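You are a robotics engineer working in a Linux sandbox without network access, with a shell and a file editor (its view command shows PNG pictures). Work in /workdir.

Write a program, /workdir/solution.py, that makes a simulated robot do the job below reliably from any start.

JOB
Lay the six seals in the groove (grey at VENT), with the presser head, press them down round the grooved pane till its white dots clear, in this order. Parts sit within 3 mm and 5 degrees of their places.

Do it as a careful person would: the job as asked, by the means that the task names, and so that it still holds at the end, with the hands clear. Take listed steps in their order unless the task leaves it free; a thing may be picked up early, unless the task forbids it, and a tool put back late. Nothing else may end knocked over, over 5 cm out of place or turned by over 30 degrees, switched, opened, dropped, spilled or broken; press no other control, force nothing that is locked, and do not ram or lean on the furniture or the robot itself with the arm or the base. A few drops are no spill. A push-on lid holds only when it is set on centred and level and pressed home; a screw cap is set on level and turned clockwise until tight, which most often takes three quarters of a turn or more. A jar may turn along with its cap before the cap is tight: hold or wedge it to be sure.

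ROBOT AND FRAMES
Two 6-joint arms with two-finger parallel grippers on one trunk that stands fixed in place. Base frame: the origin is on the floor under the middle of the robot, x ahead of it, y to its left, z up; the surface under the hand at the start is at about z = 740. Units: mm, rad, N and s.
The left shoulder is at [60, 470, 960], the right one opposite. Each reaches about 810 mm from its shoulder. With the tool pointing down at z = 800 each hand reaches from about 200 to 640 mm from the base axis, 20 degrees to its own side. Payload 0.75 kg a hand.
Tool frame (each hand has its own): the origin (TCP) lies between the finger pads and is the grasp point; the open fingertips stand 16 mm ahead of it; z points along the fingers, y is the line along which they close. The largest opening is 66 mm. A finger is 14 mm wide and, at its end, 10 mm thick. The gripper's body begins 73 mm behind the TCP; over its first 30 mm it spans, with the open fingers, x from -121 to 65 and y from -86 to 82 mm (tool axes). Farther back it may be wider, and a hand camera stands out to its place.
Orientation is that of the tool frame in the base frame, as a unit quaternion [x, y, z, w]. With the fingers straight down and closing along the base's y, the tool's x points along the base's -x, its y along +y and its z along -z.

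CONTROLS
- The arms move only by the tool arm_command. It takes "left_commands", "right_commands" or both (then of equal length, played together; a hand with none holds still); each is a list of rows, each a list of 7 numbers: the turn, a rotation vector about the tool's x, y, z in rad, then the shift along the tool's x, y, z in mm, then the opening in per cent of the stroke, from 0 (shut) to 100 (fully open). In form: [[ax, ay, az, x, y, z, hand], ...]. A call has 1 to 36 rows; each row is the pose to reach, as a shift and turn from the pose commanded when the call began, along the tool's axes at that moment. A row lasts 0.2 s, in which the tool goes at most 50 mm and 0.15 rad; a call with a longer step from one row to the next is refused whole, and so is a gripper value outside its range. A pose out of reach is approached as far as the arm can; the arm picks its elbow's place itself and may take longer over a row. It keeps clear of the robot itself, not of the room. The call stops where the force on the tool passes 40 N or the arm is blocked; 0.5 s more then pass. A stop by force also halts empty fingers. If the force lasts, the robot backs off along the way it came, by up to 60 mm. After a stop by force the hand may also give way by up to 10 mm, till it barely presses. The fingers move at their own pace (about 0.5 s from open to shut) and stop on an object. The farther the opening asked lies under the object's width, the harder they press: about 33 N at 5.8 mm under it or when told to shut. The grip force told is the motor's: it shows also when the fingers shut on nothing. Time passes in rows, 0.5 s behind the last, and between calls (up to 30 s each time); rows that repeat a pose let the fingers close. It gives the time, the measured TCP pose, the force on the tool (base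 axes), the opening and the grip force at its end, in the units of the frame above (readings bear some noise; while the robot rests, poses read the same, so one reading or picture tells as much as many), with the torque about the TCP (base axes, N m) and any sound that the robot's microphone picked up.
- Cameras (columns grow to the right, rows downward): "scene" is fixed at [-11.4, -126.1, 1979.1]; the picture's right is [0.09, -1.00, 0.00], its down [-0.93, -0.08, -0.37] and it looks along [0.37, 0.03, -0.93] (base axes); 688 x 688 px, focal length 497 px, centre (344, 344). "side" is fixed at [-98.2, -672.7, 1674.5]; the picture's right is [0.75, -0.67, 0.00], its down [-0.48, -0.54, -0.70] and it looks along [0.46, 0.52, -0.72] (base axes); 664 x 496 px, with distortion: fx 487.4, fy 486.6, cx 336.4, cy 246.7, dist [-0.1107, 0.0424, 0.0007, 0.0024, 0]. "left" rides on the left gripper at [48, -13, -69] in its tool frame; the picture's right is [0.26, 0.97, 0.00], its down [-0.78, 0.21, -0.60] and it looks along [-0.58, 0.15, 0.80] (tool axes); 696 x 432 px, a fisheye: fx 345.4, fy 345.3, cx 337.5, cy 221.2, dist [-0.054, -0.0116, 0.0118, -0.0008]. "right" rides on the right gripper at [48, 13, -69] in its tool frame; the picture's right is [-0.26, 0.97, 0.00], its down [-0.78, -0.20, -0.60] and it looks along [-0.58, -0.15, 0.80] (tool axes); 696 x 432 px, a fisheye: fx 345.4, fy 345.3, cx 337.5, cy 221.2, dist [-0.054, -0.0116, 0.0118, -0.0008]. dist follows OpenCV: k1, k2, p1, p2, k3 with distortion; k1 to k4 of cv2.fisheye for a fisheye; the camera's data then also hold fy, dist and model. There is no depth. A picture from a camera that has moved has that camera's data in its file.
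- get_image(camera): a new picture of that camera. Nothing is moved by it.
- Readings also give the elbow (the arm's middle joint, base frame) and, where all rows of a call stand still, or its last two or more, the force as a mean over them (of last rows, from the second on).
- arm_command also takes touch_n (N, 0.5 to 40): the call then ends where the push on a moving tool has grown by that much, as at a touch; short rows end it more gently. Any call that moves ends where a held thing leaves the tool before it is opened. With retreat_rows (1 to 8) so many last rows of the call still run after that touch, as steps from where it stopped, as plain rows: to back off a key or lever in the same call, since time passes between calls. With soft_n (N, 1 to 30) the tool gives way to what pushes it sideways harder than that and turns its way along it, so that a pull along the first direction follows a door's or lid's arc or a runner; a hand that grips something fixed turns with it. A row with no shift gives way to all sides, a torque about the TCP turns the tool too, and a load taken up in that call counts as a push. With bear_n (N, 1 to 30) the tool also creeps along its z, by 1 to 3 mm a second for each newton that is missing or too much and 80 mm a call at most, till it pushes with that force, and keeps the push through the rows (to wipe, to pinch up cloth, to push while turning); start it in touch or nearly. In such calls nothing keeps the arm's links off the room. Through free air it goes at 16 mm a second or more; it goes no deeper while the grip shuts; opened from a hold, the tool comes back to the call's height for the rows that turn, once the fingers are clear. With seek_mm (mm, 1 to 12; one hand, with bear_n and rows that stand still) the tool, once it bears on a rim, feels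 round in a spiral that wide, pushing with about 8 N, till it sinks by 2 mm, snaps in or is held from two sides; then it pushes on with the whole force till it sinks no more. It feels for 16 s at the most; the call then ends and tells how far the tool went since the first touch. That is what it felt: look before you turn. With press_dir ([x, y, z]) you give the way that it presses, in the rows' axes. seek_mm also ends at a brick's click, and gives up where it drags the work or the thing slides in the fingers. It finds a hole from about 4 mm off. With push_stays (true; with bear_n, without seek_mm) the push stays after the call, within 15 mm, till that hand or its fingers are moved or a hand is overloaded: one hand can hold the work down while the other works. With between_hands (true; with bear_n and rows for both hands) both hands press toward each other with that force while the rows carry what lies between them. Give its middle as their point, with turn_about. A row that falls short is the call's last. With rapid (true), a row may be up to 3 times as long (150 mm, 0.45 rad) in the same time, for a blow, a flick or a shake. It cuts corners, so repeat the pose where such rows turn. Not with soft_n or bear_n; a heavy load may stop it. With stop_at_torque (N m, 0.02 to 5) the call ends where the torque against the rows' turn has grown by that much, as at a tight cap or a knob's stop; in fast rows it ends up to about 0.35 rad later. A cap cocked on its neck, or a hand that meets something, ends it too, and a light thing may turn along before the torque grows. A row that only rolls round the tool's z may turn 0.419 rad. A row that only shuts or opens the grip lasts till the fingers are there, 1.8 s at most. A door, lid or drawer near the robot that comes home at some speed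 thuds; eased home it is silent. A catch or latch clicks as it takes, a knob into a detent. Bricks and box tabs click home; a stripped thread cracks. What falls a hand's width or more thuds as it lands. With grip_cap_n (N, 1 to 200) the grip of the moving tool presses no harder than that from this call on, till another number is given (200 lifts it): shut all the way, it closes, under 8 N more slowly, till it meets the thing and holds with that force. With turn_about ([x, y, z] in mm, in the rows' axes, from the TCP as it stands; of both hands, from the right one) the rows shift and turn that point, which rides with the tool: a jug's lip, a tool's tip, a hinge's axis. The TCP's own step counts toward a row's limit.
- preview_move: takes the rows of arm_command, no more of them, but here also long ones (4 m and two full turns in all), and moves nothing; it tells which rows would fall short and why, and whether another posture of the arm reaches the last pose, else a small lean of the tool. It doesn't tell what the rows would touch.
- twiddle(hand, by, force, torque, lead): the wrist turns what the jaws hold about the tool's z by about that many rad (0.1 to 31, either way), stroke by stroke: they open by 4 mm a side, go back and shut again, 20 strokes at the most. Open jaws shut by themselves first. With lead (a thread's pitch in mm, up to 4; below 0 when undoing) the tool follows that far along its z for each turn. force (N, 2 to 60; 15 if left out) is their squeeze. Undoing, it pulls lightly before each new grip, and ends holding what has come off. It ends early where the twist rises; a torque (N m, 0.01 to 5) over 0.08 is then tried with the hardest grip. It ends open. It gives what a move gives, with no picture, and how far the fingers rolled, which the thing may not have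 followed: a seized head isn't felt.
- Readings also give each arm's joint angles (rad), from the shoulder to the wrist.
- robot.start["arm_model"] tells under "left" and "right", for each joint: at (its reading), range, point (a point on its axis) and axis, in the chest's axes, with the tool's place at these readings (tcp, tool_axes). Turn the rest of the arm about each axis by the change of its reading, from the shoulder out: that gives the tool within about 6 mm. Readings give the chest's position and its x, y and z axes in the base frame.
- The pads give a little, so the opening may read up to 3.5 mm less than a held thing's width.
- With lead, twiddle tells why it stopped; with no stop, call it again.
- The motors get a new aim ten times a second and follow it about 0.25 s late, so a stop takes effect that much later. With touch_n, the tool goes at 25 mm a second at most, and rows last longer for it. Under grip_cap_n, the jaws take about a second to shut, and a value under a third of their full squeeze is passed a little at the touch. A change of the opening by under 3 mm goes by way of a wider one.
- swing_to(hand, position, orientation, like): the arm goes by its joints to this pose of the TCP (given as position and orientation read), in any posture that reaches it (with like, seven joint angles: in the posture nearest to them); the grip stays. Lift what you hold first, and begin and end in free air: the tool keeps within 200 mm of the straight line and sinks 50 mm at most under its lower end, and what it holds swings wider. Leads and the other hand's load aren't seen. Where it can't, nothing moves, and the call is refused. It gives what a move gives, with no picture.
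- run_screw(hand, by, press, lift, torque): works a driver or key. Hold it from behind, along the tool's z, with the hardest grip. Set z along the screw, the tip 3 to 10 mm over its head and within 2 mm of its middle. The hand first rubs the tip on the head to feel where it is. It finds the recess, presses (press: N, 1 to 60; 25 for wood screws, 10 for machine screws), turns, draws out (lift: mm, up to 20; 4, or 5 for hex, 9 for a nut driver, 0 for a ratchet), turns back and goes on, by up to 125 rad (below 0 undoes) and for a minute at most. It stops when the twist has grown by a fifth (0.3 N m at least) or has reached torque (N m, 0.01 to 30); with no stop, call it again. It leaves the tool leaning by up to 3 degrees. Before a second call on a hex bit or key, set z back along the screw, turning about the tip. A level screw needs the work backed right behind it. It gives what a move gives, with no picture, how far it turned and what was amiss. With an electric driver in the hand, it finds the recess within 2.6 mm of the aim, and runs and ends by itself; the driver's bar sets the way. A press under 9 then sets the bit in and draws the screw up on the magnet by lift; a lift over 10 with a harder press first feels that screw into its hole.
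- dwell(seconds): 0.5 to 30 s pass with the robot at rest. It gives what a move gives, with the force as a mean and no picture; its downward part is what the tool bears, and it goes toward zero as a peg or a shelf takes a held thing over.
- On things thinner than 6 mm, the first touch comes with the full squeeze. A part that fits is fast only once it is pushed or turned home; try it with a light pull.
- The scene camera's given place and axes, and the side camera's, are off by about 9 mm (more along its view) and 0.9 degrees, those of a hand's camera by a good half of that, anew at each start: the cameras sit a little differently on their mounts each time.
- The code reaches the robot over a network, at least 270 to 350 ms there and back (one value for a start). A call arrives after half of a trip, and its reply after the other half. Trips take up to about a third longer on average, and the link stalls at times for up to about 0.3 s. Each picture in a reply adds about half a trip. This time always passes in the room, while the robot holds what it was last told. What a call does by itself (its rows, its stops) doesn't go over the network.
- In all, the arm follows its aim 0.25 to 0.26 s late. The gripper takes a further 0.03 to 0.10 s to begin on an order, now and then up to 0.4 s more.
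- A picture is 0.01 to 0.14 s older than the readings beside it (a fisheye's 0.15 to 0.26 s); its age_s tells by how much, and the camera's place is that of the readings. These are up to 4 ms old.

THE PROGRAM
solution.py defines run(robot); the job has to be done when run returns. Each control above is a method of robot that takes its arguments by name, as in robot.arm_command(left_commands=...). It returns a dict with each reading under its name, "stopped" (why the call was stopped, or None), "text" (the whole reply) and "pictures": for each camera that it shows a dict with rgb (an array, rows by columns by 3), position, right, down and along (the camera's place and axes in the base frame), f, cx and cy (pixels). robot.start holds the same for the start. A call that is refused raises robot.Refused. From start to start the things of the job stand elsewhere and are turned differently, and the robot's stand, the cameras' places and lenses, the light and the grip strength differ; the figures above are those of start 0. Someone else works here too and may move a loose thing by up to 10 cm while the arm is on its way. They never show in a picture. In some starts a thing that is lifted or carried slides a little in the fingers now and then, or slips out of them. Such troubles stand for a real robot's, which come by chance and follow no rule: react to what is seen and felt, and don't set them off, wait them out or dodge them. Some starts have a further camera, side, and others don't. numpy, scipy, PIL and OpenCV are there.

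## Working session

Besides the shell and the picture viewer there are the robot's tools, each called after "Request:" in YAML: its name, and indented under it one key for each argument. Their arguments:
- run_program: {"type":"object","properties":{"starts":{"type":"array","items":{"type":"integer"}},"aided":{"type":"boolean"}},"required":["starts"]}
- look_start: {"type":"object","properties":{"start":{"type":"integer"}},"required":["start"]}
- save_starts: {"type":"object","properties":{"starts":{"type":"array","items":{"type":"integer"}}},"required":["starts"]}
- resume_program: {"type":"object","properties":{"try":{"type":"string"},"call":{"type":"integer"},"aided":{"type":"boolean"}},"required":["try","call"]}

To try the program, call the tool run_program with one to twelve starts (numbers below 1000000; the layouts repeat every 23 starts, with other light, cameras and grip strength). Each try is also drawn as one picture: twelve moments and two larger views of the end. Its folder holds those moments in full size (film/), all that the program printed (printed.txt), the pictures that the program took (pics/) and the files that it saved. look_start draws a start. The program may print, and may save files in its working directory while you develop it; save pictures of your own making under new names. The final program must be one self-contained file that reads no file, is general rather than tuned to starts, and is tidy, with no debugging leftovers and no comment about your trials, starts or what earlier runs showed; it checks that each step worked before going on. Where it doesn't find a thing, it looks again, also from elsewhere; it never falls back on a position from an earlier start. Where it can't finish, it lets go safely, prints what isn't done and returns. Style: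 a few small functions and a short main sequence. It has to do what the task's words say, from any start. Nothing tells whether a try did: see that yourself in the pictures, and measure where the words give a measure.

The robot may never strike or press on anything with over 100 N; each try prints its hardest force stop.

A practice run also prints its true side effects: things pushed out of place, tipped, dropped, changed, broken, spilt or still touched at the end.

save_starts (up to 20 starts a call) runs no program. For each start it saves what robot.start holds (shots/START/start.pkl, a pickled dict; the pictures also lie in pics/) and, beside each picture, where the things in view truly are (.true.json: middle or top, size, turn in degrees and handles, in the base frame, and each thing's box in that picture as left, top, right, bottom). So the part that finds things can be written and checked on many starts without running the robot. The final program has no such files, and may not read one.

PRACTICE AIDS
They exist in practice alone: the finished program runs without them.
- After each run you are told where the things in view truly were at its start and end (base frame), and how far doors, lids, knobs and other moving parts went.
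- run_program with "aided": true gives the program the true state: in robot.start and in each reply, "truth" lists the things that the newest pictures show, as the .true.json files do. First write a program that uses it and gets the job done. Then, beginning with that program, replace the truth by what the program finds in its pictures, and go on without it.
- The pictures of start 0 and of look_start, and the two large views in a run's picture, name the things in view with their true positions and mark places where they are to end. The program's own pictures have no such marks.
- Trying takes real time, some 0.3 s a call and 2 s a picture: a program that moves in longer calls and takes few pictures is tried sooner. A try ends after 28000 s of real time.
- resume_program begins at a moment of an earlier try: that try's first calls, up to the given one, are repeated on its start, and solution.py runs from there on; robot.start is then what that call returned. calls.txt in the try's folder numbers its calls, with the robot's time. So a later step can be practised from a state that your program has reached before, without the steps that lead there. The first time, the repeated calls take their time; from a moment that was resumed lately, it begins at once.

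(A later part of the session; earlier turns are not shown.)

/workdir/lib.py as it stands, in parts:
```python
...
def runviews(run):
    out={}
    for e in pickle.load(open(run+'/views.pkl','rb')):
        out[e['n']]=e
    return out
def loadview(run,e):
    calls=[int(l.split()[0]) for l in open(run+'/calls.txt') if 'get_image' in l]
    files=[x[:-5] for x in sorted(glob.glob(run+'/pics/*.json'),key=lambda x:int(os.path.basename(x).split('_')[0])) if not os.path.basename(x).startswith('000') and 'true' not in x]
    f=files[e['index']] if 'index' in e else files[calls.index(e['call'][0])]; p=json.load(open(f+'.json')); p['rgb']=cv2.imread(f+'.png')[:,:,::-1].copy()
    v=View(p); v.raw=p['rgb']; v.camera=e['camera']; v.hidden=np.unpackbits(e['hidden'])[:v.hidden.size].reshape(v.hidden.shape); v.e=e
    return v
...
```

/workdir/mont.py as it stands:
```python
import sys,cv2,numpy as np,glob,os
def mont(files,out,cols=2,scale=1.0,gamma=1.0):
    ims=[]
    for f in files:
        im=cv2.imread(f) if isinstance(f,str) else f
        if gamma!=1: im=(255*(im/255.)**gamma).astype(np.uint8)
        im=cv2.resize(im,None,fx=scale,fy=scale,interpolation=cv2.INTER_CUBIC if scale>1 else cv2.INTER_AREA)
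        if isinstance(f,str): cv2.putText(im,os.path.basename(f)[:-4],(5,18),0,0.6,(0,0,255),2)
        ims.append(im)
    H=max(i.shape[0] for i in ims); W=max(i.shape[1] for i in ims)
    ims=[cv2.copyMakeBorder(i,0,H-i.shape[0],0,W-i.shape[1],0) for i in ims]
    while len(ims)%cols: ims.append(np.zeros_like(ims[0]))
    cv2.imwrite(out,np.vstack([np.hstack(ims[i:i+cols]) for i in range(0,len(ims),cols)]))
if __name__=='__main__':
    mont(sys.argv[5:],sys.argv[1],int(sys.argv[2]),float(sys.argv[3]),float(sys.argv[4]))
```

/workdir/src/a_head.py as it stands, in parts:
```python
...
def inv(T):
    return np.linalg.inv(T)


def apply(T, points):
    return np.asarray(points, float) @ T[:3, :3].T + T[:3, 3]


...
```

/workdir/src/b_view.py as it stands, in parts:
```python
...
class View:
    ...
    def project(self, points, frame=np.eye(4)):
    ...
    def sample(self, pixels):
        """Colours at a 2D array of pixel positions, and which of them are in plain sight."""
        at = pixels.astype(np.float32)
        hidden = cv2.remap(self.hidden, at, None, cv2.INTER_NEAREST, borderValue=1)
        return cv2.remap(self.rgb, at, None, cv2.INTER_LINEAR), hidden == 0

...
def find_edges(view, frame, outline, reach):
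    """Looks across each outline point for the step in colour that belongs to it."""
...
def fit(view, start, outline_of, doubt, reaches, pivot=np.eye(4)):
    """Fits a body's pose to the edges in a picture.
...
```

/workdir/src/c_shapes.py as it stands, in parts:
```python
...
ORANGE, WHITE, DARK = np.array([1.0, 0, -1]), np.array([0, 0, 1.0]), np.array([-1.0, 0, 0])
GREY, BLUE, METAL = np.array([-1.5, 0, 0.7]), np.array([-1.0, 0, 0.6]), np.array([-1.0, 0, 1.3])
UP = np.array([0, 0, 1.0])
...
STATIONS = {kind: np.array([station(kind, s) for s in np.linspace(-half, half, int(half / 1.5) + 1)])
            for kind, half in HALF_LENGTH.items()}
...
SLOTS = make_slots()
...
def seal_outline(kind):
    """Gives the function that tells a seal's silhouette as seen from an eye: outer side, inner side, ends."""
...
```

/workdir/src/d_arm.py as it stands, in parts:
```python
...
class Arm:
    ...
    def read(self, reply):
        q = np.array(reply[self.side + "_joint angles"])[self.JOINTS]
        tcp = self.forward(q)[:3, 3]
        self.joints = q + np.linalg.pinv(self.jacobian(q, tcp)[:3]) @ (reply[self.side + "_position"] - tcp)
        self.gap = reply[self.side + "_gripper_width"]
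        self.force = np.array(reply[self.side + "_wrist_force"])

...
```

```bash
cd /workdir && export OMP_NUM_THREADS=1 OPENBLAS_NUM_THREADS=1; cat > t_vent.py <<'E'
import lib,re
from lib import *
mixes={'old':[-1.5,0,0.7],'a':[-1,0,1.0],'b':[-1.5,0,1.3],'c':[-1.2,-0.8,1.7],'d':[-2,0,2.0]}
res={}
for run in sorted(glob.glob('runs/019_*')+glob.glob('runs/021_*')):
    E=runviews(run); lines=open(run+'/out.txt').read().split('\n'); vent=False
    for l in lines:
        if 'SLOT' in l: vent='SLOT 5' in l
        if 'PRESS' in l: vent=False
        m=re.search(r'\[v(\d+)\] (measure vent|held|SEATED 5)',l)
        if not m or (m[2]=='held' and not vent): continue
        n=int(m[1]); v=loadview(run,E[n]); T=E[n]['items'][0][0]; out=[]
        for k,mix in mixes.items():
            lib.GREY=np.array(mix)
            if m[2]=='SEATED 5':
                count=len(STATIONS['vent'])-2; o=seal_outline('vent')(inv(T)@v.camera[:,3])
                top=o[0][:2*count,2].reshape(2,count).argmax(0)*count+np.arange(count); o=[c[top] for c in o]
                edges,normals,found,ins=find_edges(v,T,o,7); at,hi=(v.project(o[0]+z*UP,T) for z in (-1,0))
                h=np.where(found,((edges-at)*normals).sum(1)/((hi-at)*normals).sum(1),9)
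                out.append(max(abs(np.percentile(p,25)) for p in np.array_split(h,3)))
            else: out.append(fit(v,T,seal_outline('vent'),[3,3,1.5,.01,.01,.03],(4,3,2,1))[1])
        res.setdefault(m[2],[]).append(out)
for k,r in res.items():
    r=np.array(r); print(k,len(r),list(mixes)); print(' mean',r.mean(0)); print(' worst',np.sort(r,0)[-4:].T.tolist() if 'SEAT' in k else np.sort(r,0)[:4].T.round(2).tolist()) if 'SEAT' not in k else print(np.sort(r,0)[-4:].T)
    if 'SEAT' not in k: print(' best of old,d',np.sort(np.maximum(r[:,0],r[:,4]))[:4])
E
python3 t_vent.py
```

```text
measure vent 28 ['old', 'a', 'b', 'c', 'd']
 mean [0.92 0.99 0.99 0.99 1.  ]
 worst [[0.31, 0.56, 0.67, 0.79], [0.94, 0.95, 0.96, 0.98], [0.94, 0.95, 0.95, 0.96], [0.9, 0.95, 0.95, 0.96], [0.95, 0.96, 0.98, 0.99]]
 best of old,d [0.95 0.96 0.98 0.99]
held 22 ['old', 'a', 'b', 'c', 'd']
 mean [0.96 0.87 0.94 0.96 0.88]
 worst [[0.89, 0.89, 0.9, 0.92], [0.74, 0.75, 0.75, 0.79], [0.81, 0.83, 0.85, 0.87], [0.83, 0.85, 0.85, 0.91], [0.75, 0.77, 0.77, 0.82]]
 best of old,d [0.89 0.89 0.92 0.92]
SEATED 5 26 ['old', 'a', 'b', 'c', 'd']
 mean [0.91 0.33 0.32 0.34 0.33]
[[1.34 1.79 7.41 7.55]
 [0.72 0.75 0.86 0.94]
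 [0.73 0.77 0.88 0.93]
 [0.76 0.79 0.87 0.93]
 [0.72 0.75 0.86 0.94]]
```

```bash
cd /workdir && export OMP_NUM_THREADS=1 OPENBLAS_NUM_THREADS=1; sed -i 's/GREY, BLUE, METAL = np.array(\[-1.5, 0, 0.7\])/GREY, BLUE, METAL = np.array([-1.2, -0.8, 1.7])/' src/c_shapes.py; cat > t_col.py <<'E'
import re
from lib import *
res={}
for run in sorted(glob.glob('runs/019_*')+glob.glob('runs/021_*')):
    E=runviews(run)
    for l in open(run+'/out.txt'):
        m=re.search(r'\[v(\d+)\] SEATED (\d)',l)
        if not m: continue
        n=int(m[1]); kind=SLOTS[int(m[2])][0]; v=loadview(run,E[n]); T=E[n]['items'][0][0]; pane=E[n]['items'][1][0]
        rgb,seen=v.sample(v.project(STATIONS[kind][None,:,:3,3]+5*UP,T)); top,_=v.sample(v.project(STATIONS[kind][None,:,:3,3]+15*UP,T))
        g,_=v.sample(v.project(apply(T@STATIONS[kind][len(STATIONS[kind])//2],[[x,y,4] for x in range(-30,30,5) for y in (25,30,35)])[None],np.eye(4)))
        c=np.median(rgb[0],0); G=np.median(g[0],0); t=np.median(top[0],0)
        res.setdefault('empty' if (run[-2:],n)==('39',72) else kind,[]).append([(c[0]-c[2])/G[1],t[1]/G[1],c[1]/G[1]])
for k,r in res.items(): print(k,len(r),np.min(r,0),np.median(r,0),np.max(r,0))
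E
python3 t_col.py
```

```text
corner 106 [0.   0.23 0.12] [0.03 0.31 0.16] [0.06 0.34 0.26]
straight 24 [-0.    0.28  0.17] [0.03 0.3  0.19] [0.05 0.33 0.21]
vent 26 [-0.09  0.86  0.38] [0.04 0.89 0.43] [0.09 0.93 0.84]
empty 1 [0.49 1.16 1.  ] [0.49 1.16 1.  ] [0.49 1.16 1.  ]
```

```bash
cd /workdir && ls && wc -l src/*.py && cat src/a_head.py src/b_view.py src/c_shapes.py
```

```text
__pycache__
cal1.pkl
cal1.py
cal2.pkl
cal2.py
cal3.pkl
cal3.py
cal4.py
camlib.py
exp
fing1.py
fing2.py
fing3.py
kin.py
lib.py
mk.sh
mont.py
p1.py
p2.py
p3.py
p4.py
p5.py
pics
rep.sh
runs
seal1.py
shots
solution.py
src
src_bak1
src_bak2
start0
t_body.py
t_cal.py
t_col.py
t_dots.py
t_fing.py
t_fing2.py
t_lag.py
t_plan.py
t_search.py
t_seat.py
t_vent.py
track.py
v
   90 src/a_head.py
   98 src/b_view.py
  148 src/c_shapes.py
  194 src/d_arm.py
  157 src/e_search.py
  198 src/f_bench.py
  114 src/g_plan.py
  270 src/h_skills.py
  150 src/i_check.py
 1419 total
"""Lays six seals in the groove of a pane and presses them down with the presser head.

The fixed camera finds the things. Each hand's camera then measures them by fitting
their outlines, and the same fits calibrate the arms. Units: mm and rad. Poses are 4 x 4.
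"""
import itertools
from collections import Counter
from contextlib import suppress
from dataclasses import dataclass

import cv2
import numpy as np
from scipy.ndimage import gaussian_filter1d
from scipy.optimize import least_squares
from scipy.spatial.transform import Rotation

DEG = np.pi / 180
TABLE = 740.0
PANE_TOP = TABLE + 30
GROOVE_HALF = np.array([90.0, 145.0])   # of the groove's middle line
GROOVE_WIDTH, GROOVE_DEPTH, BEND = 12.5, 4.0, 70.0
PANE_RIM = 19.0                         # from that line to the pane's edge
SEAL_HEIGHT = 15.5
HALF_LENGTH = {"corner": 74.0, "straight": 54.0, "vent": 54.0}
DISC_RADIUS, DISC_TOP, KNOB_RADIUS, KNOB_TOP = 28.0, 12.0, 15.7, 58.0
FINGERTIP = 16.0                        # ahead of the TCP
STROKE = 66.0
CARRY = 68.0                            # things are carried this high above the table
PRESS_FORCE = 12.0                      # N
SIGNS = list(itertools.product((1, -1), repeat=2))
DOTS = np.array([[[sx * 71.5, sy * 94.8, 0], [sx * 31.9, sy * 128.9, 0]] for sx, sy in SIGNS]
                + [[[x, 30, 0], [x, -30, 0]] for x in (75.5, -75.5)])    # two by each seal, in the pane's frame


class Trouble(Exception):
    """A step did not work."""


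@dataclass(eq=False)
class Thing:
    kind: str
    pose: np.ndarray


# ---------------------------------------------------------------- poses

def pose(shift=(0, 0, 0), turn=(0, 0, 0)):
    T = np.eye(4)
    T[:3, :3] = cv2.Rodrigues(np.array(turn, float))[0]
    T[:3, 3] = shift
    return T


def flat(x, y, z, yaw):
    return pose((x, y, z), (0, 0, yaw))


def inv(T):
    return np.linalg.inv(T)


def apply(T, points):
    return np.asarray(points, float) @ T[:3, :3].T + T[:3, 3]


def turn_of(T):
    return Rotation.from_matrix(T[:3, :3]).as_rotvec()


def yaw_of(T):
    return np.arctan2(T[1, 0], T[0, 0])


def raised(T, height):
    return pose((0, 0, height)) @ T


def unit(v):
    return v / (np.linalg.norm(v, axis=-1, keepdims=True) + 1e-12)


def difference(T, other):
    """The shift and the turn, in base axes, from other to T."""
    return np.r_[T[:3, 3] - other[:3, 3], turn_of(T[:3, :3] @ other[:3, :3].T)]


def angle_about(axis, a, b):
    return np.arctan2(axis @ np.cross(a, b), a @ b - (a @ axis) * (b @ axis))


# ---------------------------------------------------------------- pictures

class View:
    """A picture with its lens and the camera's pose."""

    def __init__(self, picture):
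        self.rgb = cv2.GaussianBlur(picture["rgb"].astype(np.float32), (0, 0), 0.7)
        u, _, v = np.linalg.svd(np.array([picture[k] for k in ("right", "down", "along")]).T)
        self.camera = pose(picture["position"])
        self.camera[:3, :3] = u @ v
        self.focal = np.array([picture["f"], picture.get("fy", picture["f"])])
        self.centre = np.array([picture["cx"], picture["cy"]])
        self.model, self.dist = picture.get("model"), picture.get("dist")
        self.hidden = np.ones(self.rgb.shape[:2], np.uint8)
        self.hidden[2:-2, 2:-2] = 0
        if self.model == "fisheye":
            rows, cols = np.indices(self.hidden.shape)
            self.hidden[np.hypot(cols - self.centre[0], rows - self.centre[1]) > 0.95 * self.focal[0]] = 1

    def project(self, points, frame=np.eye(4)):
        q = apply(inv(self.camera) @ frame, points)
        if self.model == "fisheye":
            r = np.hypot(q[..., 0], q[..., 1]) + 1e-9
            t = np.minimum(np.arctan2(r, q[..., 2]), 1.4)
            xy = q[..., :2] * (t * np.polyval([*self.dist[::-1], 1], t * t) / r)[..., None]
        else:
            xy = q[..., :2] / np.maximum(q[..., 2:], 1.0)
            if self.model == "radial":
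                r2 = np.minimum((xy ** 2).sum(-1, keepdims=True), 2.0)
                xy = xy * (1 + self.dist[0] * r2 + self.dist[1] * r2 ** 2)
        return xy * self.focal + self.centre

    def sample(self, pixels):
        """Colours at a 2D array of pixel positions, and which of them are in plain sight."""
        at = pixels.astype(np.float32)
        hidden = cv2.remap(self.hidden, at, None, cv2.INTER_NEAREST, borderValue=1)
        return cv2.remap(self.rgb, at, None, cv2.INTER_LINEAR), hidden == 0

    def hide(self, pieces, frame, margin=3):
        """Marks what convex pieces of a body cover."""
        for piece in self.project(pieces, frame):
            hull = cv2.convexHull(np.round(piece).astype(np.int32))
            cv2.fillConvexPoly(self.hidden, hull, 1)
            cv2.polylines(self.hidden, [hull], True, 1, 2 * margin)


def find_edges(view, frame, outline, reach):
    """Looks across each outline point for the step in colour that belongs to it."""
    points, tangents, outward, colour = outline
    at = view.project(points, frame)
    along = view.project(points + 0.1 * tangents, frame) - at
    out = view.project(points + 0.1 * outward, frame) - at
    normals = unit(along[:, ::-1] * [1, -1])
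    scale = (normals * out).sum(1) / 0.1
    normals *= np.sign(scale)[:, None]
    span = np.maximum(reach * np.abs(scale), 2.0)
    steps = np.arange(-span.max() - 3, span.max() + 3, 0.5)
    rgb, seen = view.sample(at[:, None] + steps[None, :, None] * normals[:, None])
    drop = -2 * gaussian_filter1d((rgb * colour[:, None]).sum(2), 1.5, axis=1, order=1)
    seen = cv2.erode(seen.astype(np.uint8), np.ones((1, 7), np.uint8)) > 0
    score = drop * seen * np.maximum(1 - 0.5 * (steps / span[:, None]) ** 2, 0) * (abs(steps) < span[:, None])
    score[:, 1:-1] *= (drop[:, 1:-1] >= drop[:, :-2]) & (drop[:, 1:-1] >= drop[:, 2:])
    rows, best = np.arange(len(at)), np.clip(score.argmax(1), 1, len(steps) - 2)
    a, b, c = (drop[rows, best + k] for k in (-1, 0, 1))
    offset = steps[best] + 0.25 * np.clip((a - c) / np.minimum(a - 2 * b + c, -1e-6), -1, 1)
    in_sight = seen[:, len(steps) // 2]
    return at + offset[:, None] * normals, normals, score[rows, best] > 2.5, in_sight


def fit(view, start, outline_of, doubt, reaches, pivot=np.eye(4)):
    """Fits a body's pose to the edges in a picture.

    doubt tells how far each of the six coordinates (about pivot) may differ from start.
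    A seventh one allows for blur, which shifts all edges outward or inward alike.
    Gives the pose, the share of the outline in sight that matches, and its number of points.
    """
    doubt, x = np.r_[doubt, 0.5], np.zeros(7)

    def placed(x):
        return start @ pivot @ pose(x[:3], x[3:6]) @ inv(pivot)

    for reach in reaches:
        outline = outline_of(inv(placed(x * doubt)) @ view.camera[:, 3])
        edges, normals, found, in_sight = find_edges(view, placed(x * doubt), outline, reach)

        def misses(x):
            gap = view.project(outline[0][found], placed(x * doubt)) - edges[found]
            return (gap * normals[found]).sum(1) + x[6] * doubt[6]

        for _ in range(6):
            r = misses(x)
            slope = np.array([misses(x + 1e-3 * e) - r for e in np.eye(7)]).T / 1e-3
            weight = 1 / (1 + (r / max(0.6, 0.5 * reach)) ** 2)
            x = x - np.linalg.solve(slope.T * weight @ slope + np.eye(7), slope.T @ (weight * r) + x)
    matched = int((np.abs(misses(x)) < 1.0).sum())
    return placed(x * doubt), matched / max(in_sight.sum(), matched, 1), matched


# ---------------------------------------------------------------- shapes
# An outline is: points, tangents, outward directions, and a colour mix that is higher inside.

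ORANGE, WHITE, DARK = np.array([1.0, 0, -1]), np.array([0, 0, 1.0]), np.array([-1.0, 0, 0])
GREY, BLUE, METAL = np.array([-1.2, -0.8, 1.7]), np.array([-1.0, 0, 0.6]), np.array([-1.0, 0, 1.3])
UP = np.array([0, 0, 1.0])
PROFILE = np.array([[5.2, 0], [6, 4.5], [6, 13], [5.3, 14.8], [3.5, SEAL_HEIGHT]])
PROFILE = np.vstack([PROFILE, PROFILE[::-1] * [-1, 1]])
# A finger on the tool's +y side, from its pad: three edges of its silhouette, and its hull.
FINGER_EDGES = np.array([[[3.0, 0, 16], [-3.0, 0, 16]], [[5.4, 3.0, 14], [11.1, 14.9, -14]],
                         [[-5.3, 0.1, 14], [-15.6, 3.0, -14]]])
FINGER_HULL = np.array([
    [[4.7, 0, 16], [5.1, 2.1, 16], [-4.6, 0, 16], [-4.6, 2, 16], [15.3, 5, -34], [15.3, 23.5, -34],
     [-38, 9.3, -75], [-20, 45, -75]],
    [[16, 7, -32], [16, 35, -32], [24, 7, -41], [24, 35, -41], [24, 9, -60], [24, 45, -60],
     [-30, 10, -75], [-20, 70, -60]]])


def joined(parts):
    columns = zip(*(np.broadcast_arrays(*map(np.atleast_2d, part)) for part in parts))
    return [np.vstack(column) for column in columns]


def station(kind, s):
    """The frame s along a seal from its middle: x along it, y into its bend, z up from its foot."""
    bend = np.clip(s / BEND, -np.pi / 4, np.pi / 4) if kind == "corner" else 0.0
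    return flat(BEND * np.sin(bend), BEND * (1 - np.cos(bend)), 0, bend) @ pose((s - BEND * bend, 0, 0))


STATIONS = {kind: np.array([station(kind, s) for s in np.linspace(-half, half, int(half / 1.5) + 1)])
            for kind, half in HALF_LENGTH.items()}


def make_slots():
    """The seals' places in the pane's frame, in the leaflet's order. VENT is at -x."""
    middle = GROOVE_HALF - BEND * (1 - np.sqrt(0.5))
    slots = [("corner", flat(*middle * (sx, sy), -GROOVE_DEPTH, np.arctan2(sx, -sy))) for sx, sy in SIGNS]
    return slots + [("straight", flat(GROOVE_HALF[0], 0, -GROOVE_DEPTH, np.pi / 2)),
                    ("vent", flat(-GROOVE_HALF[0], 0, -GROOVE_DEPTH, -np.pi / 2))]


SLOTS = make_slots()
GROOVE = np.concatenate([slot @ STATIONS[kind][2:-2:2] for kind, slot in SLOTS])


def circle(count):
    angles = np.arange(count) * 2 * np.pi / count
    return np.c_[np.cos(angles), np.sin(angles), np.zeros(count)]


def pane_outline(eye=None):
    """The groove's two edges, the white dots and the white dividers."""
    middle, along, inward = GROOVE[:, :3, 3], GROOVE[:, :3, 0], GROOVE[:, :3, 1]
    parts = [(middle + side * GROOVE_WIDTH / 2 * inward, along, side * inward, ORANGE) for side in (1, -1)]
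    parts += [(dot + 4.5 * circle(12), np.cross(UP, circle(12)), circle(12), WHITE) for dot in DOTS.reshape(-1, 3)]
    for (kind, slot), end in itertools.product(SLOTS, (1, -1)):
        wall = slot @ station(kind, end * (HALF_LENGTH[kind] - 1))
        across = [[0, y, GROOVE_DEPTH - 0.4] for y in (-4.5, -1.5, 1.5, 4.5)]
        parts.append((apply(wall, across), wall[:3, 1], -end * wall[:3, 0], WHITE))
    return joined(parts)


PANE_OUTLINE = pane_outline()


def sections(kind):
    """The corners of a seal's cross-section at each of its stations."""
    return np.array([apply(frame, np.c_[np.zeros(len(PROFILE)), PROFILE]) for frame in STATIONS[kind]])


def seal_pieces(kind):
    rings = sections(kind)
    return np.concatenate([rings[:-1], rings[1:]], axis=1)


def seal_outline(kind):
    """Gives the function that tells a seal's silhouette as seen from an eye: outer side, inner side, ends."""
    frames, rings, colour = STATIONS[kind], sections(kind)[1:-1], GREY if kind == "vent" else DARK

    def outline(eye):
        along, rays = frames[1:-1, :3, 0], unit(rings - eye[:3])
        across = unit(np.cross(along, rays.mean(1)))
        spread = (rays * across[:, None]).sum(2)
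        parts = [(rings[np.arange(len(rings)), (side * spread).argmax(1)], along, side * across, colour)
                 for side in (1, -1)]
        for end, frame in ((-1, frames[0]), (1, frames[-1])):
            if end * apply(inv(frame), eye[:3])[0] < 0:
                top = apply(frame, [[0, y, SEAL_HEIGHT] for y in np.linspace(-3, 3, 7)])
            else:
                top = apply(frame, [[0, y, 4.5] for y in np.linspace(-4, 4, 7)])
            parts.append((top, frame[:3, 1], end * frame[:3, 0], colour))
        return joined(parts)

    return outline


def presser_outline(eye):
    """The blue knob's silhouette and the top rim of the disc."""
    ring, ahead = circle(40), unit(eye[:3] * [1, 1, 0])
    grazing = KNOB_RADIUS / max(np.hypot(*eye[:2]), KNOB_RADIUS + 1)
    facing = ring @ ahead
    near, far, rim = ring[facing > grazing + 0.1], ring[facing < grazing - 0.1], ring[facing > -0.3]
    parts = [(KNOB_RADIUS * near + DISC_TOP * UP, np.cross(UP, near), near, BLUE),
             ((KNOB_RADIUS - 0.5) * far + (KNOB_TOP - 0.5) * UP, np.cross(UP, far), far, BLUE),
             (DISC_RADIUS * rim + (DISC_TOP - 0.3) * UP, np.cross(UP, rim), rim, METAL)]
    for side in (1, -1):
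        out = pose(turn=UP * side * np.arccos(grazing))[:3, :3] @ ahead
        parts.append((KNOB_RADIUS * out + np.linspace(DISC_TOP + 2, KNOB_TOP - 3, 14)[:, None] * UP, UP, out, BLUE))
    return joined(parts)


def finger_outline(gap):
    parts = []
    for side in (1, -1):
        for (a, b), outward in zip((FINGER_EDGES + [0, gap / 2, 0]) * [1, side, 1], (-1, 1, -1)):
            points = np.linspace(a, b, 4 + int(np.linalg.norm(b - a) / 3))
            parts.append((points, unit(b - a), [0, outward * side, max(outward, 0)], DARK))
    return lambda eye: joined(parts)


def finger_pieces(gap):
    return np.concatenate([(FINGER_HULL + [0, gap / 2, 0]) * [1, side, 1] for side in (1, -1)])


def hand_points(gap):
    """Points on the fingers, the gripper's body and the camera, to keep them clear of things."""
    finger = [[x * (7 + 0.25 * rise), side * (gap / 2 + y * (10 + 0.27 * rise)), FINGERTIP - rise]
              for rise in (0, 5, 10, 15, 20, 25, 30, 36, 42, 50, 65) for x in (-1, 0, 1) for y in (0, 1) for side in (1, -1)]
    body = [[x, y, z] for x in np.linspace(-121, 65, 7) for y in np.linspace(-86, 82, 7) for z in (-73, -105)]
    return np.array(finger + body + [[x, y, -55] for x in (30, 70) for y in (-30, 0, 30)])


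def width_of(kind):
    return 2 * (KNOB_RADIUS if kind == "presser" else PROFILE[:, 0].max())


def outline_of(kind):
    return presser_outline if kind == "presser" else seal_outline(kind)


def pieces_of(kind):
    if kind != "presser":
        return seal_pieces(kind)
    return np.array([np.vstack([radius * circle(16), radius * circle(16) + top * UP])
                     for radius, top in ((DISC_RADIUS, DISC_TOP), (KNOB_RADIUS, KNOB_TOP))])


PANE_SLAB = np.array([np.vstack([apply(frame, [0, -PANE_RIM, z]) for frame in GROOVE for z in (0, -9)])])
```

```bash
cd /workdir && cat src/d_arm.py src/e_search.py
```

```text
# ---------------------------------------------------------------- arms

class Arm:
    """One arm: its kinematics, the errors of its readings, and moves that allow for friction."""

    JOINTS = [0, 1, 3, 4, 5, 6]
    SHOULDER = np.eye(6)[1]
    FRICTION = np.array([2.5, 20.5, 5.5, 2.5, 3.5, 3.5]) / 1000     # a moving joint trails its aim by this
    GIVE = np.array([4.5, 4.5, 4.5, 20, 20, 20]) / 1e6              # and yields by this to each N mm

    def __init__(self, robot, side):
        self.robot, self.side = robot, side
        model, chest = robot.start["arm_model"][side], np.array(robot.start["chest position"])
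        self.at, self.range = (np.array(model[key])[self.JOINTS] for key in ("at", "range"))
        self.points = np.array(model["point"])[self.JOINTS] + chest
        self.axes = unit(np.array(model["axis"])[self.JOINTS])
        self.home = pose(model["tcp"] + chest, Rotation.from_matrix(np.transpose(model["tool_axes"])).as_rotvec())
        self.shoulder = self.points[1]
        self.lens = View(robot.start["pictures"][side])
        self.told_mount = inv(self.home) @ self.lens.camera
        self.mount = self.told_mount          # of the camera, from the fingers
        self.errors = np.zeros(12)            # of the six joints' zeros and of the hand's seat
        self.sag = np.array([0, -0.01, 0, 0, 0, 0])    # how far the aim must lie off to bear the arm's weight
        self.opening = STROKE
        self.load = self.held = None          # the thing between the fingers, and its pose in the hand
        self.failed = []                      # poses at which a grip did not work
        self.read(robot.start)
        self.aim = self.forward(self.joints)

    def links(self, q):
        frames = [np.eye(4)]
        for point, axis, angle in zip(self.points, self.axes, q - self.at):
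            turn = pose(turn=axis * angle)
            turn[:3, 3] = point - turn[:3, :3] @ point
            frames.append(frames[-1] @ turn)
        return frames

    def forward(self, q):
        return self.links(q)[-1] @ self.home

    def jacobian(self, q, point):
        frames = np.array(self.links(q)[:6])
        axes = np.einsum("nij,nj->ni", frames[:, :3, :3], self.axes)
        pivots = np.einsum("nij,nj->ni", frames[:, :3, :3], self.points) + frames[:, :3, 3]
        return np.vstack([np.cross(axes, point - pivots).T, axes.T])

    def refine(self, q, T):
        for _ in range(3):
            now = self.forward(q)
            q = q + np.linalg.solve(self.jacobian(q, now[:3, 3]), difference(T, now))
        return q

    def inverse(self, T):
        """Joint angles, elbow up, that bring the read tool pose near T, or None."""
        upper, fore = self.points[2] - self.shoulder, self.points[4] - self.points[2]
        a, b = np.linalg.norm(upper), np.linalg.norm(fore)
        reach = apply(T @ inv(self.home), self.points[4]) - self.shoulder
        c = np.linalg.norm(reach)
        if not abs(a - b) + 1 < c < a + b:
            return None
        side = self.axes[1]
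        q = self.at.copy()
        q[0] += angle_about(self.axes[0], upper + fore, reach)
        q[1] += angle_about(side, upper, UP) + np.arccos(reach[2] / c) - np.arccos((a * a + c * c - b * b) / (2 * a * c))
        q[2] += np.arccos((c * c - a * a - b * b) / (2 * a * b)) - angle_about(side, upper, fore)
        rest = self.links(q)[3][:3, :3].T @ T[:3, :3]
        q[3] += angle_about(self.axes[3], self.home[:3, 2], rest[:, 2])
        q[4] += np.arccos(unit(fore) @ rest[:, 2]) - np.arccos(unit(fore) @ self.home[:3, 2])
        frame = self.links(q)[5][:3, :3]
        q[5] += angle_about(self.axes[5], self.home[:3, 0], frame.T @ T[:3, 0])
        q[5] = (q[5] + np.pi) % (2 * np.pi) - np.pi
        return q

    def hand(self, q=None, errors=None):
        """Where the fingers truly are at these readings."""
        errors = self.errors if errors is None else errors
        return self.forward((self.joints if q is None else q) + errors[:6]) @ pose(errors[6:9], errors[9:])

    def joints_for(self, hand, exact=False):
        tool = hand @ inv(pose(self.errors[6:9], self.errors[9:]))
        q = self.inverse(tool)
        if q is None:
            return None
        return (self.refine(q, tool) if exact else q) - self.errors[:6]

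    def strain(self, hand):
        """0 for an easy pose, growing toward the joints' ends, infinite beyond them."""
        q = self.joints_for(hand)
        if q is None:
            return np.inf
        room = min((q - self.range[:, 0]).min(), (self.range[:, 1] - q).min(), q[2] - 0.45, q[4] - 0.2, 1.5 - abs(q[3]))
        return np.inf if room < 0.025 else max(0.0, 1 - room / 0.2)

    def read(self, reply):
        q = np.array(reply[self.side + "_joint angles"])[self.JOINTS]
        tcp = self.forward(q)[:3, 3]
        self.joints = q + np.linalg.pinv(self.jacobian(q, tcp)[:3]) @ (reply[self.side + "_position"] - tcp)
        self.gap = reply[self.side + "_gripper_width"]
        self.force = np.array(reply[self.side + "_wrist_force"])

    def play(self, tools, **options):
        """Sends tool poses as rows, with more rows between those that lie too far apart."""
        tools = [before @ pose(*(u * step)) for before, after in zip([self.aim, *tools], tools)
                 for step in [difference(inv(before) @ after, np.eye(4)).reshape(2, 3)]
                 for u in np.linspace(0, 1, 2 + int((np.linalg.norm(step, axis=1) / [48, 0.145]).max()))[1:]]
        for first in range(0, len(tools), 22):
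            steps = [inv(self.aim) @ T for T in tools[first:first + 22]]
            rows = [[*map(float, turn_of(T)), *map(float, T[:3, 3]), 100 * self.opening / STROKE] for T in steps]
            reply = self.robot.arm_command(**{self.side + "_commands": rows}, **options)
            self.read(reply)
            self.aim = self.aim @ steps[-1]
            if reply["stopped"]:
                self.aim = self.forward(self.joints)
                raise Trouble(reply["stopped"])

    def route(self, start, goal, bow, steps):
        """Tool poses on the way between joint angles: at an even climb, and drawn in toward the shoulder by bow."""
        tools = np.array([self.forward(start + u * (goal - start)) for u in steps])
        tools[:, 2, 3] = (1 - steps) * self.forward(start)[2, 3] + steps * self.forward(goal)[2, 3]
        tools[:, :2, 3] += bow * np.sin(np.pi * steps)[:, None] * unit(self.shoulder[:2] - tools[:, :2, 3])
        return tools

    def led(self, q, way=0):
        """The aim that brings the joints to q when they go that way. The shoulder's load grows with the reach."""
        load = self.SHOULDER * (np.linalg.norm((self.forward(q)[:3, 3] - self.shoulder)[:2]) / 450 - 1)
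        return q + self.sag - 0.028 * load + way * self.FRICTION * (1 + 0.7 * load)

    def drive(self, goal, pace=40.0, bow=0.0, learn=True, **options):
        """Goes to joint angles, leading each joint by what weight and friction hold back."""
        way = np.sign(goal - self.joints) * (np.abs(goal - self.joints) > 0.0008)
        first, last = self.led(self.joints, way), self.led(goal, way)
        path = self.route(first, last, bow, np.linspace(0, 1, 9))
        steps = np.array([difference(b, a).reshape(2, 3) for a, b in zip(path, path[1:])])
        count = int(8 * (np.linalg.norm(steps, axis=2) / [pace, 0.13]).max()) + 1
        speeds = np.ones(count) if count < 3 else np.r_[0.3, 0.7, np.ones(count - 2), 0.6, 0.3, 0.1]
        self.play(self.route(first, last, bow, np.cumsum(speeds) / speeds.sum()), **options)
        if learn:
            self.sag += np.where(goal > self.joints, 1, -1) * np.interp(np.abs(goal - self.joints), [0, 0.005, 0.03], [0, 0.002, 0.025])

    def solve(self, hand):
        q = self.joints_for(hand, exact=True)
        if q is None or (q < self.range[:, 0]).any() or (q > self.range[:, 1]).any():
            raise Trouble(f"a pose is beyond the {self.side} arm's reach")
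        return q

    def move(self, hand, pace=40.0, **options):
        self.drive(self.solve(hand), pace, **options)

    def nudge(self, target, body, learn=True):
        """A short move of a held body to target that spares the stickiest joints."""
        now = self.hand() @ body
        weight = 1 / np.array([0.15, 0.15, 0.3, 0.5 * DEG, 0.5 * DEG, 0.12 * DEG])
        slope = self.jacobian(self.joints + self.errors[:6], now[:3, 3]) * weight[:, None]
        spare = np.diag(1 / np.array([0.02, 0.05, 0.05, 0.004, 0.03, 0.02]) ** 2)
        way = np.linalg.solve(slope.T @ slope + spare, slope.T @ (weight * difference(target, now)))
        self.drive(self.joints + way, 6.0, learn=learn)

    def push(self, point, force):
        """Bears straight down at a point, leading each joint by as much as that force makes it yield."""
        aim, lead = self.refine(self.joints, self.aim), -force * self.GIVE * self.jacobian(self.joints, point)[2]
        self.play([self.forward(aim + u * lead) for u in (0.3, 0.6, 1, 1, 1, 1, 1, 1)])

    def fingers(self, opening):
        self.opening = opening
        self.play([self.forward(self.led(self.joints))] * 3)

    def sees(self, point):
        """Whether a point in the hand's frame lies below the picture's upper edge."""
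        return self.lens.project([point], self.lens.camera @ inv(self.mount))[0, 1] > 14

    def picture(self):
        return View(self.robot.get_image(camera=self.side)["pictures"][self.side])

    def placed(self, view, q):
        """Puts a picture where the camera was at these readings, and masks the fingers in it."""
        view.camera = self.hand(q) @ self.mount
        view.hide(finger_pieces(self.gap), self.hand(q))
        return view

    def look(self):
        return self.placed(self.picture(), self.joints)

    def find_mount(self, views):
        """Finds how the camera sits on the hand, from the fingers in its pictures."""
        seats = []
        for view in views:
            view.camera = self.told_mount
            fingers, share, _ = fit(view, np.eye(4), finger_outline(self.gap), [4] * 3 + [0.01] * 3, (14, 10, 7, 5, 3, 1.5, 1))
            note("fingers", share, difference(fingers, np.eye(4)))
            if share > 0.6:
                seats.append(difference(fingers, np.eye(4)))
        if not seats:
            raise Trouble(f"the {self.side} hand's camera can't make out the fingers")
        self.mount = inv(pose(*np.median(seats, axis=0).reshape(2, 3))) @ self.told_mount
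# ---------------------------------------------------------------- searching a picture

CELL = 3.0
GRID = np.stack(np.meshgrid(np.arange(60, 960, CELL), np.arange(-900, 960, CELL), indexing="ij"), -1)


def cells(points):
    index = np.round((np.asarray(points)[..., :2] - GRID[0, 0]) / CELL).astype(int)
    return np.clip(index[..., 0], 0, GRID.shape[0] - 1), np.clip(index[..., 1], 0, GRID.shape[1] - 1)


def morph(image, operation, width):
    disc = cv2.getStructuringElement(cv2.MORPH_ELLIPSE, (int(width / CELL) | 1,) * 2)
    return cv2.morphologyEx(image.astype(np.float32), operation, disc)


def from_above(view, z):
    """The picture as a map of the level z."""
    return view.sample(view.project(np.dstack([GRID, np.full(GRID.shape[:2], z)])))


def beyond_pane(pane, points):
    """How far points lie outside the pane's edge."""
    local = np.abs((points[..., :2] - pane[:2, 3]) @ pane[:2, :2]) - (GROOVE_HALF - BEND)
    return np.linalg.norm(np.maximum(local, 0), axis=-1) - (BEND + PANE_RIM)


def middle_line(thing):
    return (thing.pose @ STATIONS[thing.kind])[:, :3, 3]


def centre(thing):
    return thing.pose[:3, 3] if thing.kind == "presser" else middle_line(thing).mean(0)


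def apart(thing, other):
    return np.linalg.norm((centre(thing) - centre(other))[:2])


def on_table(thing):
    return centre(thing)[2] < TABLE + 8


def distance_map(points):
    free = np.ones(GRID.shape[:2], np.uint8)
    free[cells(np.reshape(points, (-1, 3)))] = 0
    return CELL * np.minimum(cv2.distanceTransform(free, cv2.DIST_L2, 5), 999)


def ridges(shade, seen, full):
    """For twelve directions: how much darker a strip is than both its flanks, from 0 to 1."""
    shade, maps = np.log(shade + 10), []
    middle, around = morph(shade, cv2.MORPH_DILATE, 9), np.where(seen, shade, np.median(shade[seen]))
    for angle in np.arange(12) * np.pi / 12:
        step = np.array([-np.sin(angle), np.cos(angle)]) / CELL
        flanks = [np.maximum(*(np.roll(around, np.round(side * far * step).astype(int), (0, 1)) for far in (12, 19)))
                  for side in (1, -1)]
        maps.append(np.clip((np.minimum(*flanks) - middle) / full, 0, 1) * seen)
    return np.array(maps, np.float32)


def match(maps, frames, places, yaws):
    """Scores a line through frames, for every yaw and place, on maps by direction."""
    scores = []
    for yaw in yaws:
        turned = flat(0, 0, 0, yaw) @ frames
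        direction = np.round(np.arctan2(turned[:, 1, 0], turned[:, 0, 0]) * 12 / np.pi).astype(int) % 12
        scores.append(maps[(direction, *cells(places[:, None] + turned[:, :2, 3]))].mean(1))
    return np.array(scores)


def best_pose(scores, places, yaws, z):
    yaw, place = np.unravel_index(scores.argmax(), scores.shape)
    return flat(*places[place], z, yaws[yaw])


def spot_pane(view, guess=None):
    """Finds the groove's ring, anywhere or near a guess. Gives its pose and a score up to 1."""
    rgb, seen = from_above(view, PANE_TOP)
    maps = ridges(rgb[..., 2], seen, 0.2)
    if guess is None:
        places = GRID[50:210:3, ::3].reshape(-1, 2)
        yaws = np.arange(-90, 90, 6) * DEG
        guess = best_pose(match(maps, GROOVE[::4], places, yaws), places, yaws, PANE_TOP)
    places, yaws = GRID[np.linalg.norm(GRID - guess[:2, 3], axis=2) < 60], yaw_of(guess) + np.arange(-8, 9, 2) * DEG
    scores = match(maps, GROOVE, places, yaws)
    return best_pose(scores, places, yaws, PANE_TOP), scores.max()


def vent_sign(view, pane):
    """Above zero where the bluish VENT label is at the pane's -x, below zero where it is opposite."""
    patch = np.stack([*np.meshgrid(np.arange(57, 70), np.arange(-16, 17)), np.zeros((33, 13))], -1)
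    (near, seen), (far, also) = (view.sample(view.project(side * patch, pane)) for side in (-1, 1))
    return np.median((near - far) @ [0, -1, 1]) * (seen & also).mean()


def spot_seals(view, pane, allowed, laid):
    """Finds the loose seals where allowed, the clearest first. Parts under the pane count as unknown."""
    z = TABLE + 9
    rgb, seen = from_above(view, z)
    eye, red, shade = view.camera[:3, 3], rgb[..., 0], np.maximum(rgb @ [0, 1, -0.6], 0)
    if not (seen & allowed).any():
        return []
    on_pane = GRID + (eye[:2] - GRID) * (PANE_TOP - z) / (eye[2] - z)
    edge, bright, wood = beyond_pane(pane, GRID), *(np.percentile(c[seen & allowed], 60) for c in (red, shade))
    seen &= distance_map([point for seal in laid for point in middle_line(seal)])[cells(on_pane)] > 17
    unknown = ~seen | ((beyond_pane(pane, on_pane) < 3) & (edge > -30))
    tint = np.log((red + 15) / (rgb[..., 1] + 15))
    plain = np.abs(tint - np.median(tint[seen & allowed]) + 0.07) < 0.2
    maps = ridges(np.minimum(shade, 0.85 * wood), seen, 0.25) * (allowed & plain)
    maps = np.where(unknown, np.maximum(2 * maps - 1, 0), 2 * maps - 1)
    places, yaws = GRID[allowed & ((maps.max(0) > 0.3) | (unknown & (np.abs(edge) < 30)))], np.arange(0, 360, 4) * DEG
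    found = []
    while len(places) and len(found) < 8:
        scores = {}
        for kind in ("corner", "straight"):
            half = HALF_LENGTH[kind]
            past = np.array([station(kind, s) for s in (-half - 7, half + 7)])
            scores[kind] = (2 * half * match(maps, STATIONS[kind][1:-1:2], places, yaws)
                            - 15 * match(np.maximum(maps, 0), past, places, yaws))
        kind = max(scores, key=lambda kind: scores[kind].max())
        if scores[kind].max() < 35:
            break
        seal = Thing(kind, best_pose(scores[kind], places, yaws, TABLE))
        line = cells(middle_line(seal))
        shown = maps.max(0)[line] > 0.3
        if kind == "straight" and np.median(red[line][shown]) > 0.38 * bright:
            seal.kind = "vent"
        if (shown & (beyond_pane(pane, on_pane[line]) < -5)).mean() > 0.35:
            seal.pose[:3, 3] = *on_pane[cells(seal.pose[:3, 3])], PANE_TOP
        found.append(seal)
        maps[:, distance_map(np.c_[GRID[line], shown]) < 11] = -1
        places = places[np.maximum(*scores.values()).max(0) > 35]
    return found


def spot_presser(view, allowed):
    """Finds the blue knob: a list with the presser, or an empty one."""
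    rgb, seen = from_above(view, TABLE + 38)
    blue = ((rgb[..., 2] > 1.25 * rgb[..., 0] + 10) & seen).astype(np.float32)
    score = (2 * cv2.GaussianBlur(blue, (0, 0), 3) - 2.5 * cv2.GaussianBlur(blue, (0, 0), 10)) * allowed
    best = np.unravel_index(score.argmax(), score.shape)
    return [Thing("presser", flat(*GRID[best], TABLE, 0))] if score[best] > 0.5 else []


def spot_table(view, pane):
    """Gives the table's area and the part of it that large, unknown things cover."""
    rgb, seen = from_above(view, TABLE)
    edge = beyond_pane(pane, GRID)
    red, green, blue = np.log((rgb + 1) / np.median(rgb[seen & (edge > 20) & (edge < 80)], axis=0)).transpose(2, 0, 1)
    glaring = (rgb[..., 1] > 245) & (rgb[..., 1] - rgb[..., 2] > 28)
    bare = seen & (glaring | ((blue - green < 0.16) & (np.abs(red - green) < 0.15) & (green > -0.7)))
    _, parts = cv2.connectedComponents((morph(bare, cv2.MORPH_OPEN, 15) > 0).astype(np.uint8) | (edge < 20))
    table = np.zeros(GRID.shape[:2], np.uint8)
    cv2.fillConvexPoly(table, cv2.convexHull(cv2.findNonZero((parts == parts[cells(pane[:3, 3])]).astype(np.uint8))), 1)
    covered = morph(morph((table > 0) & ~bare & (edge > 20), cv2.MORPH_CLOSE, 15), cv2.MORPH_OPEN, 90)
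    return table > 0, (covered > 0) & seen
```

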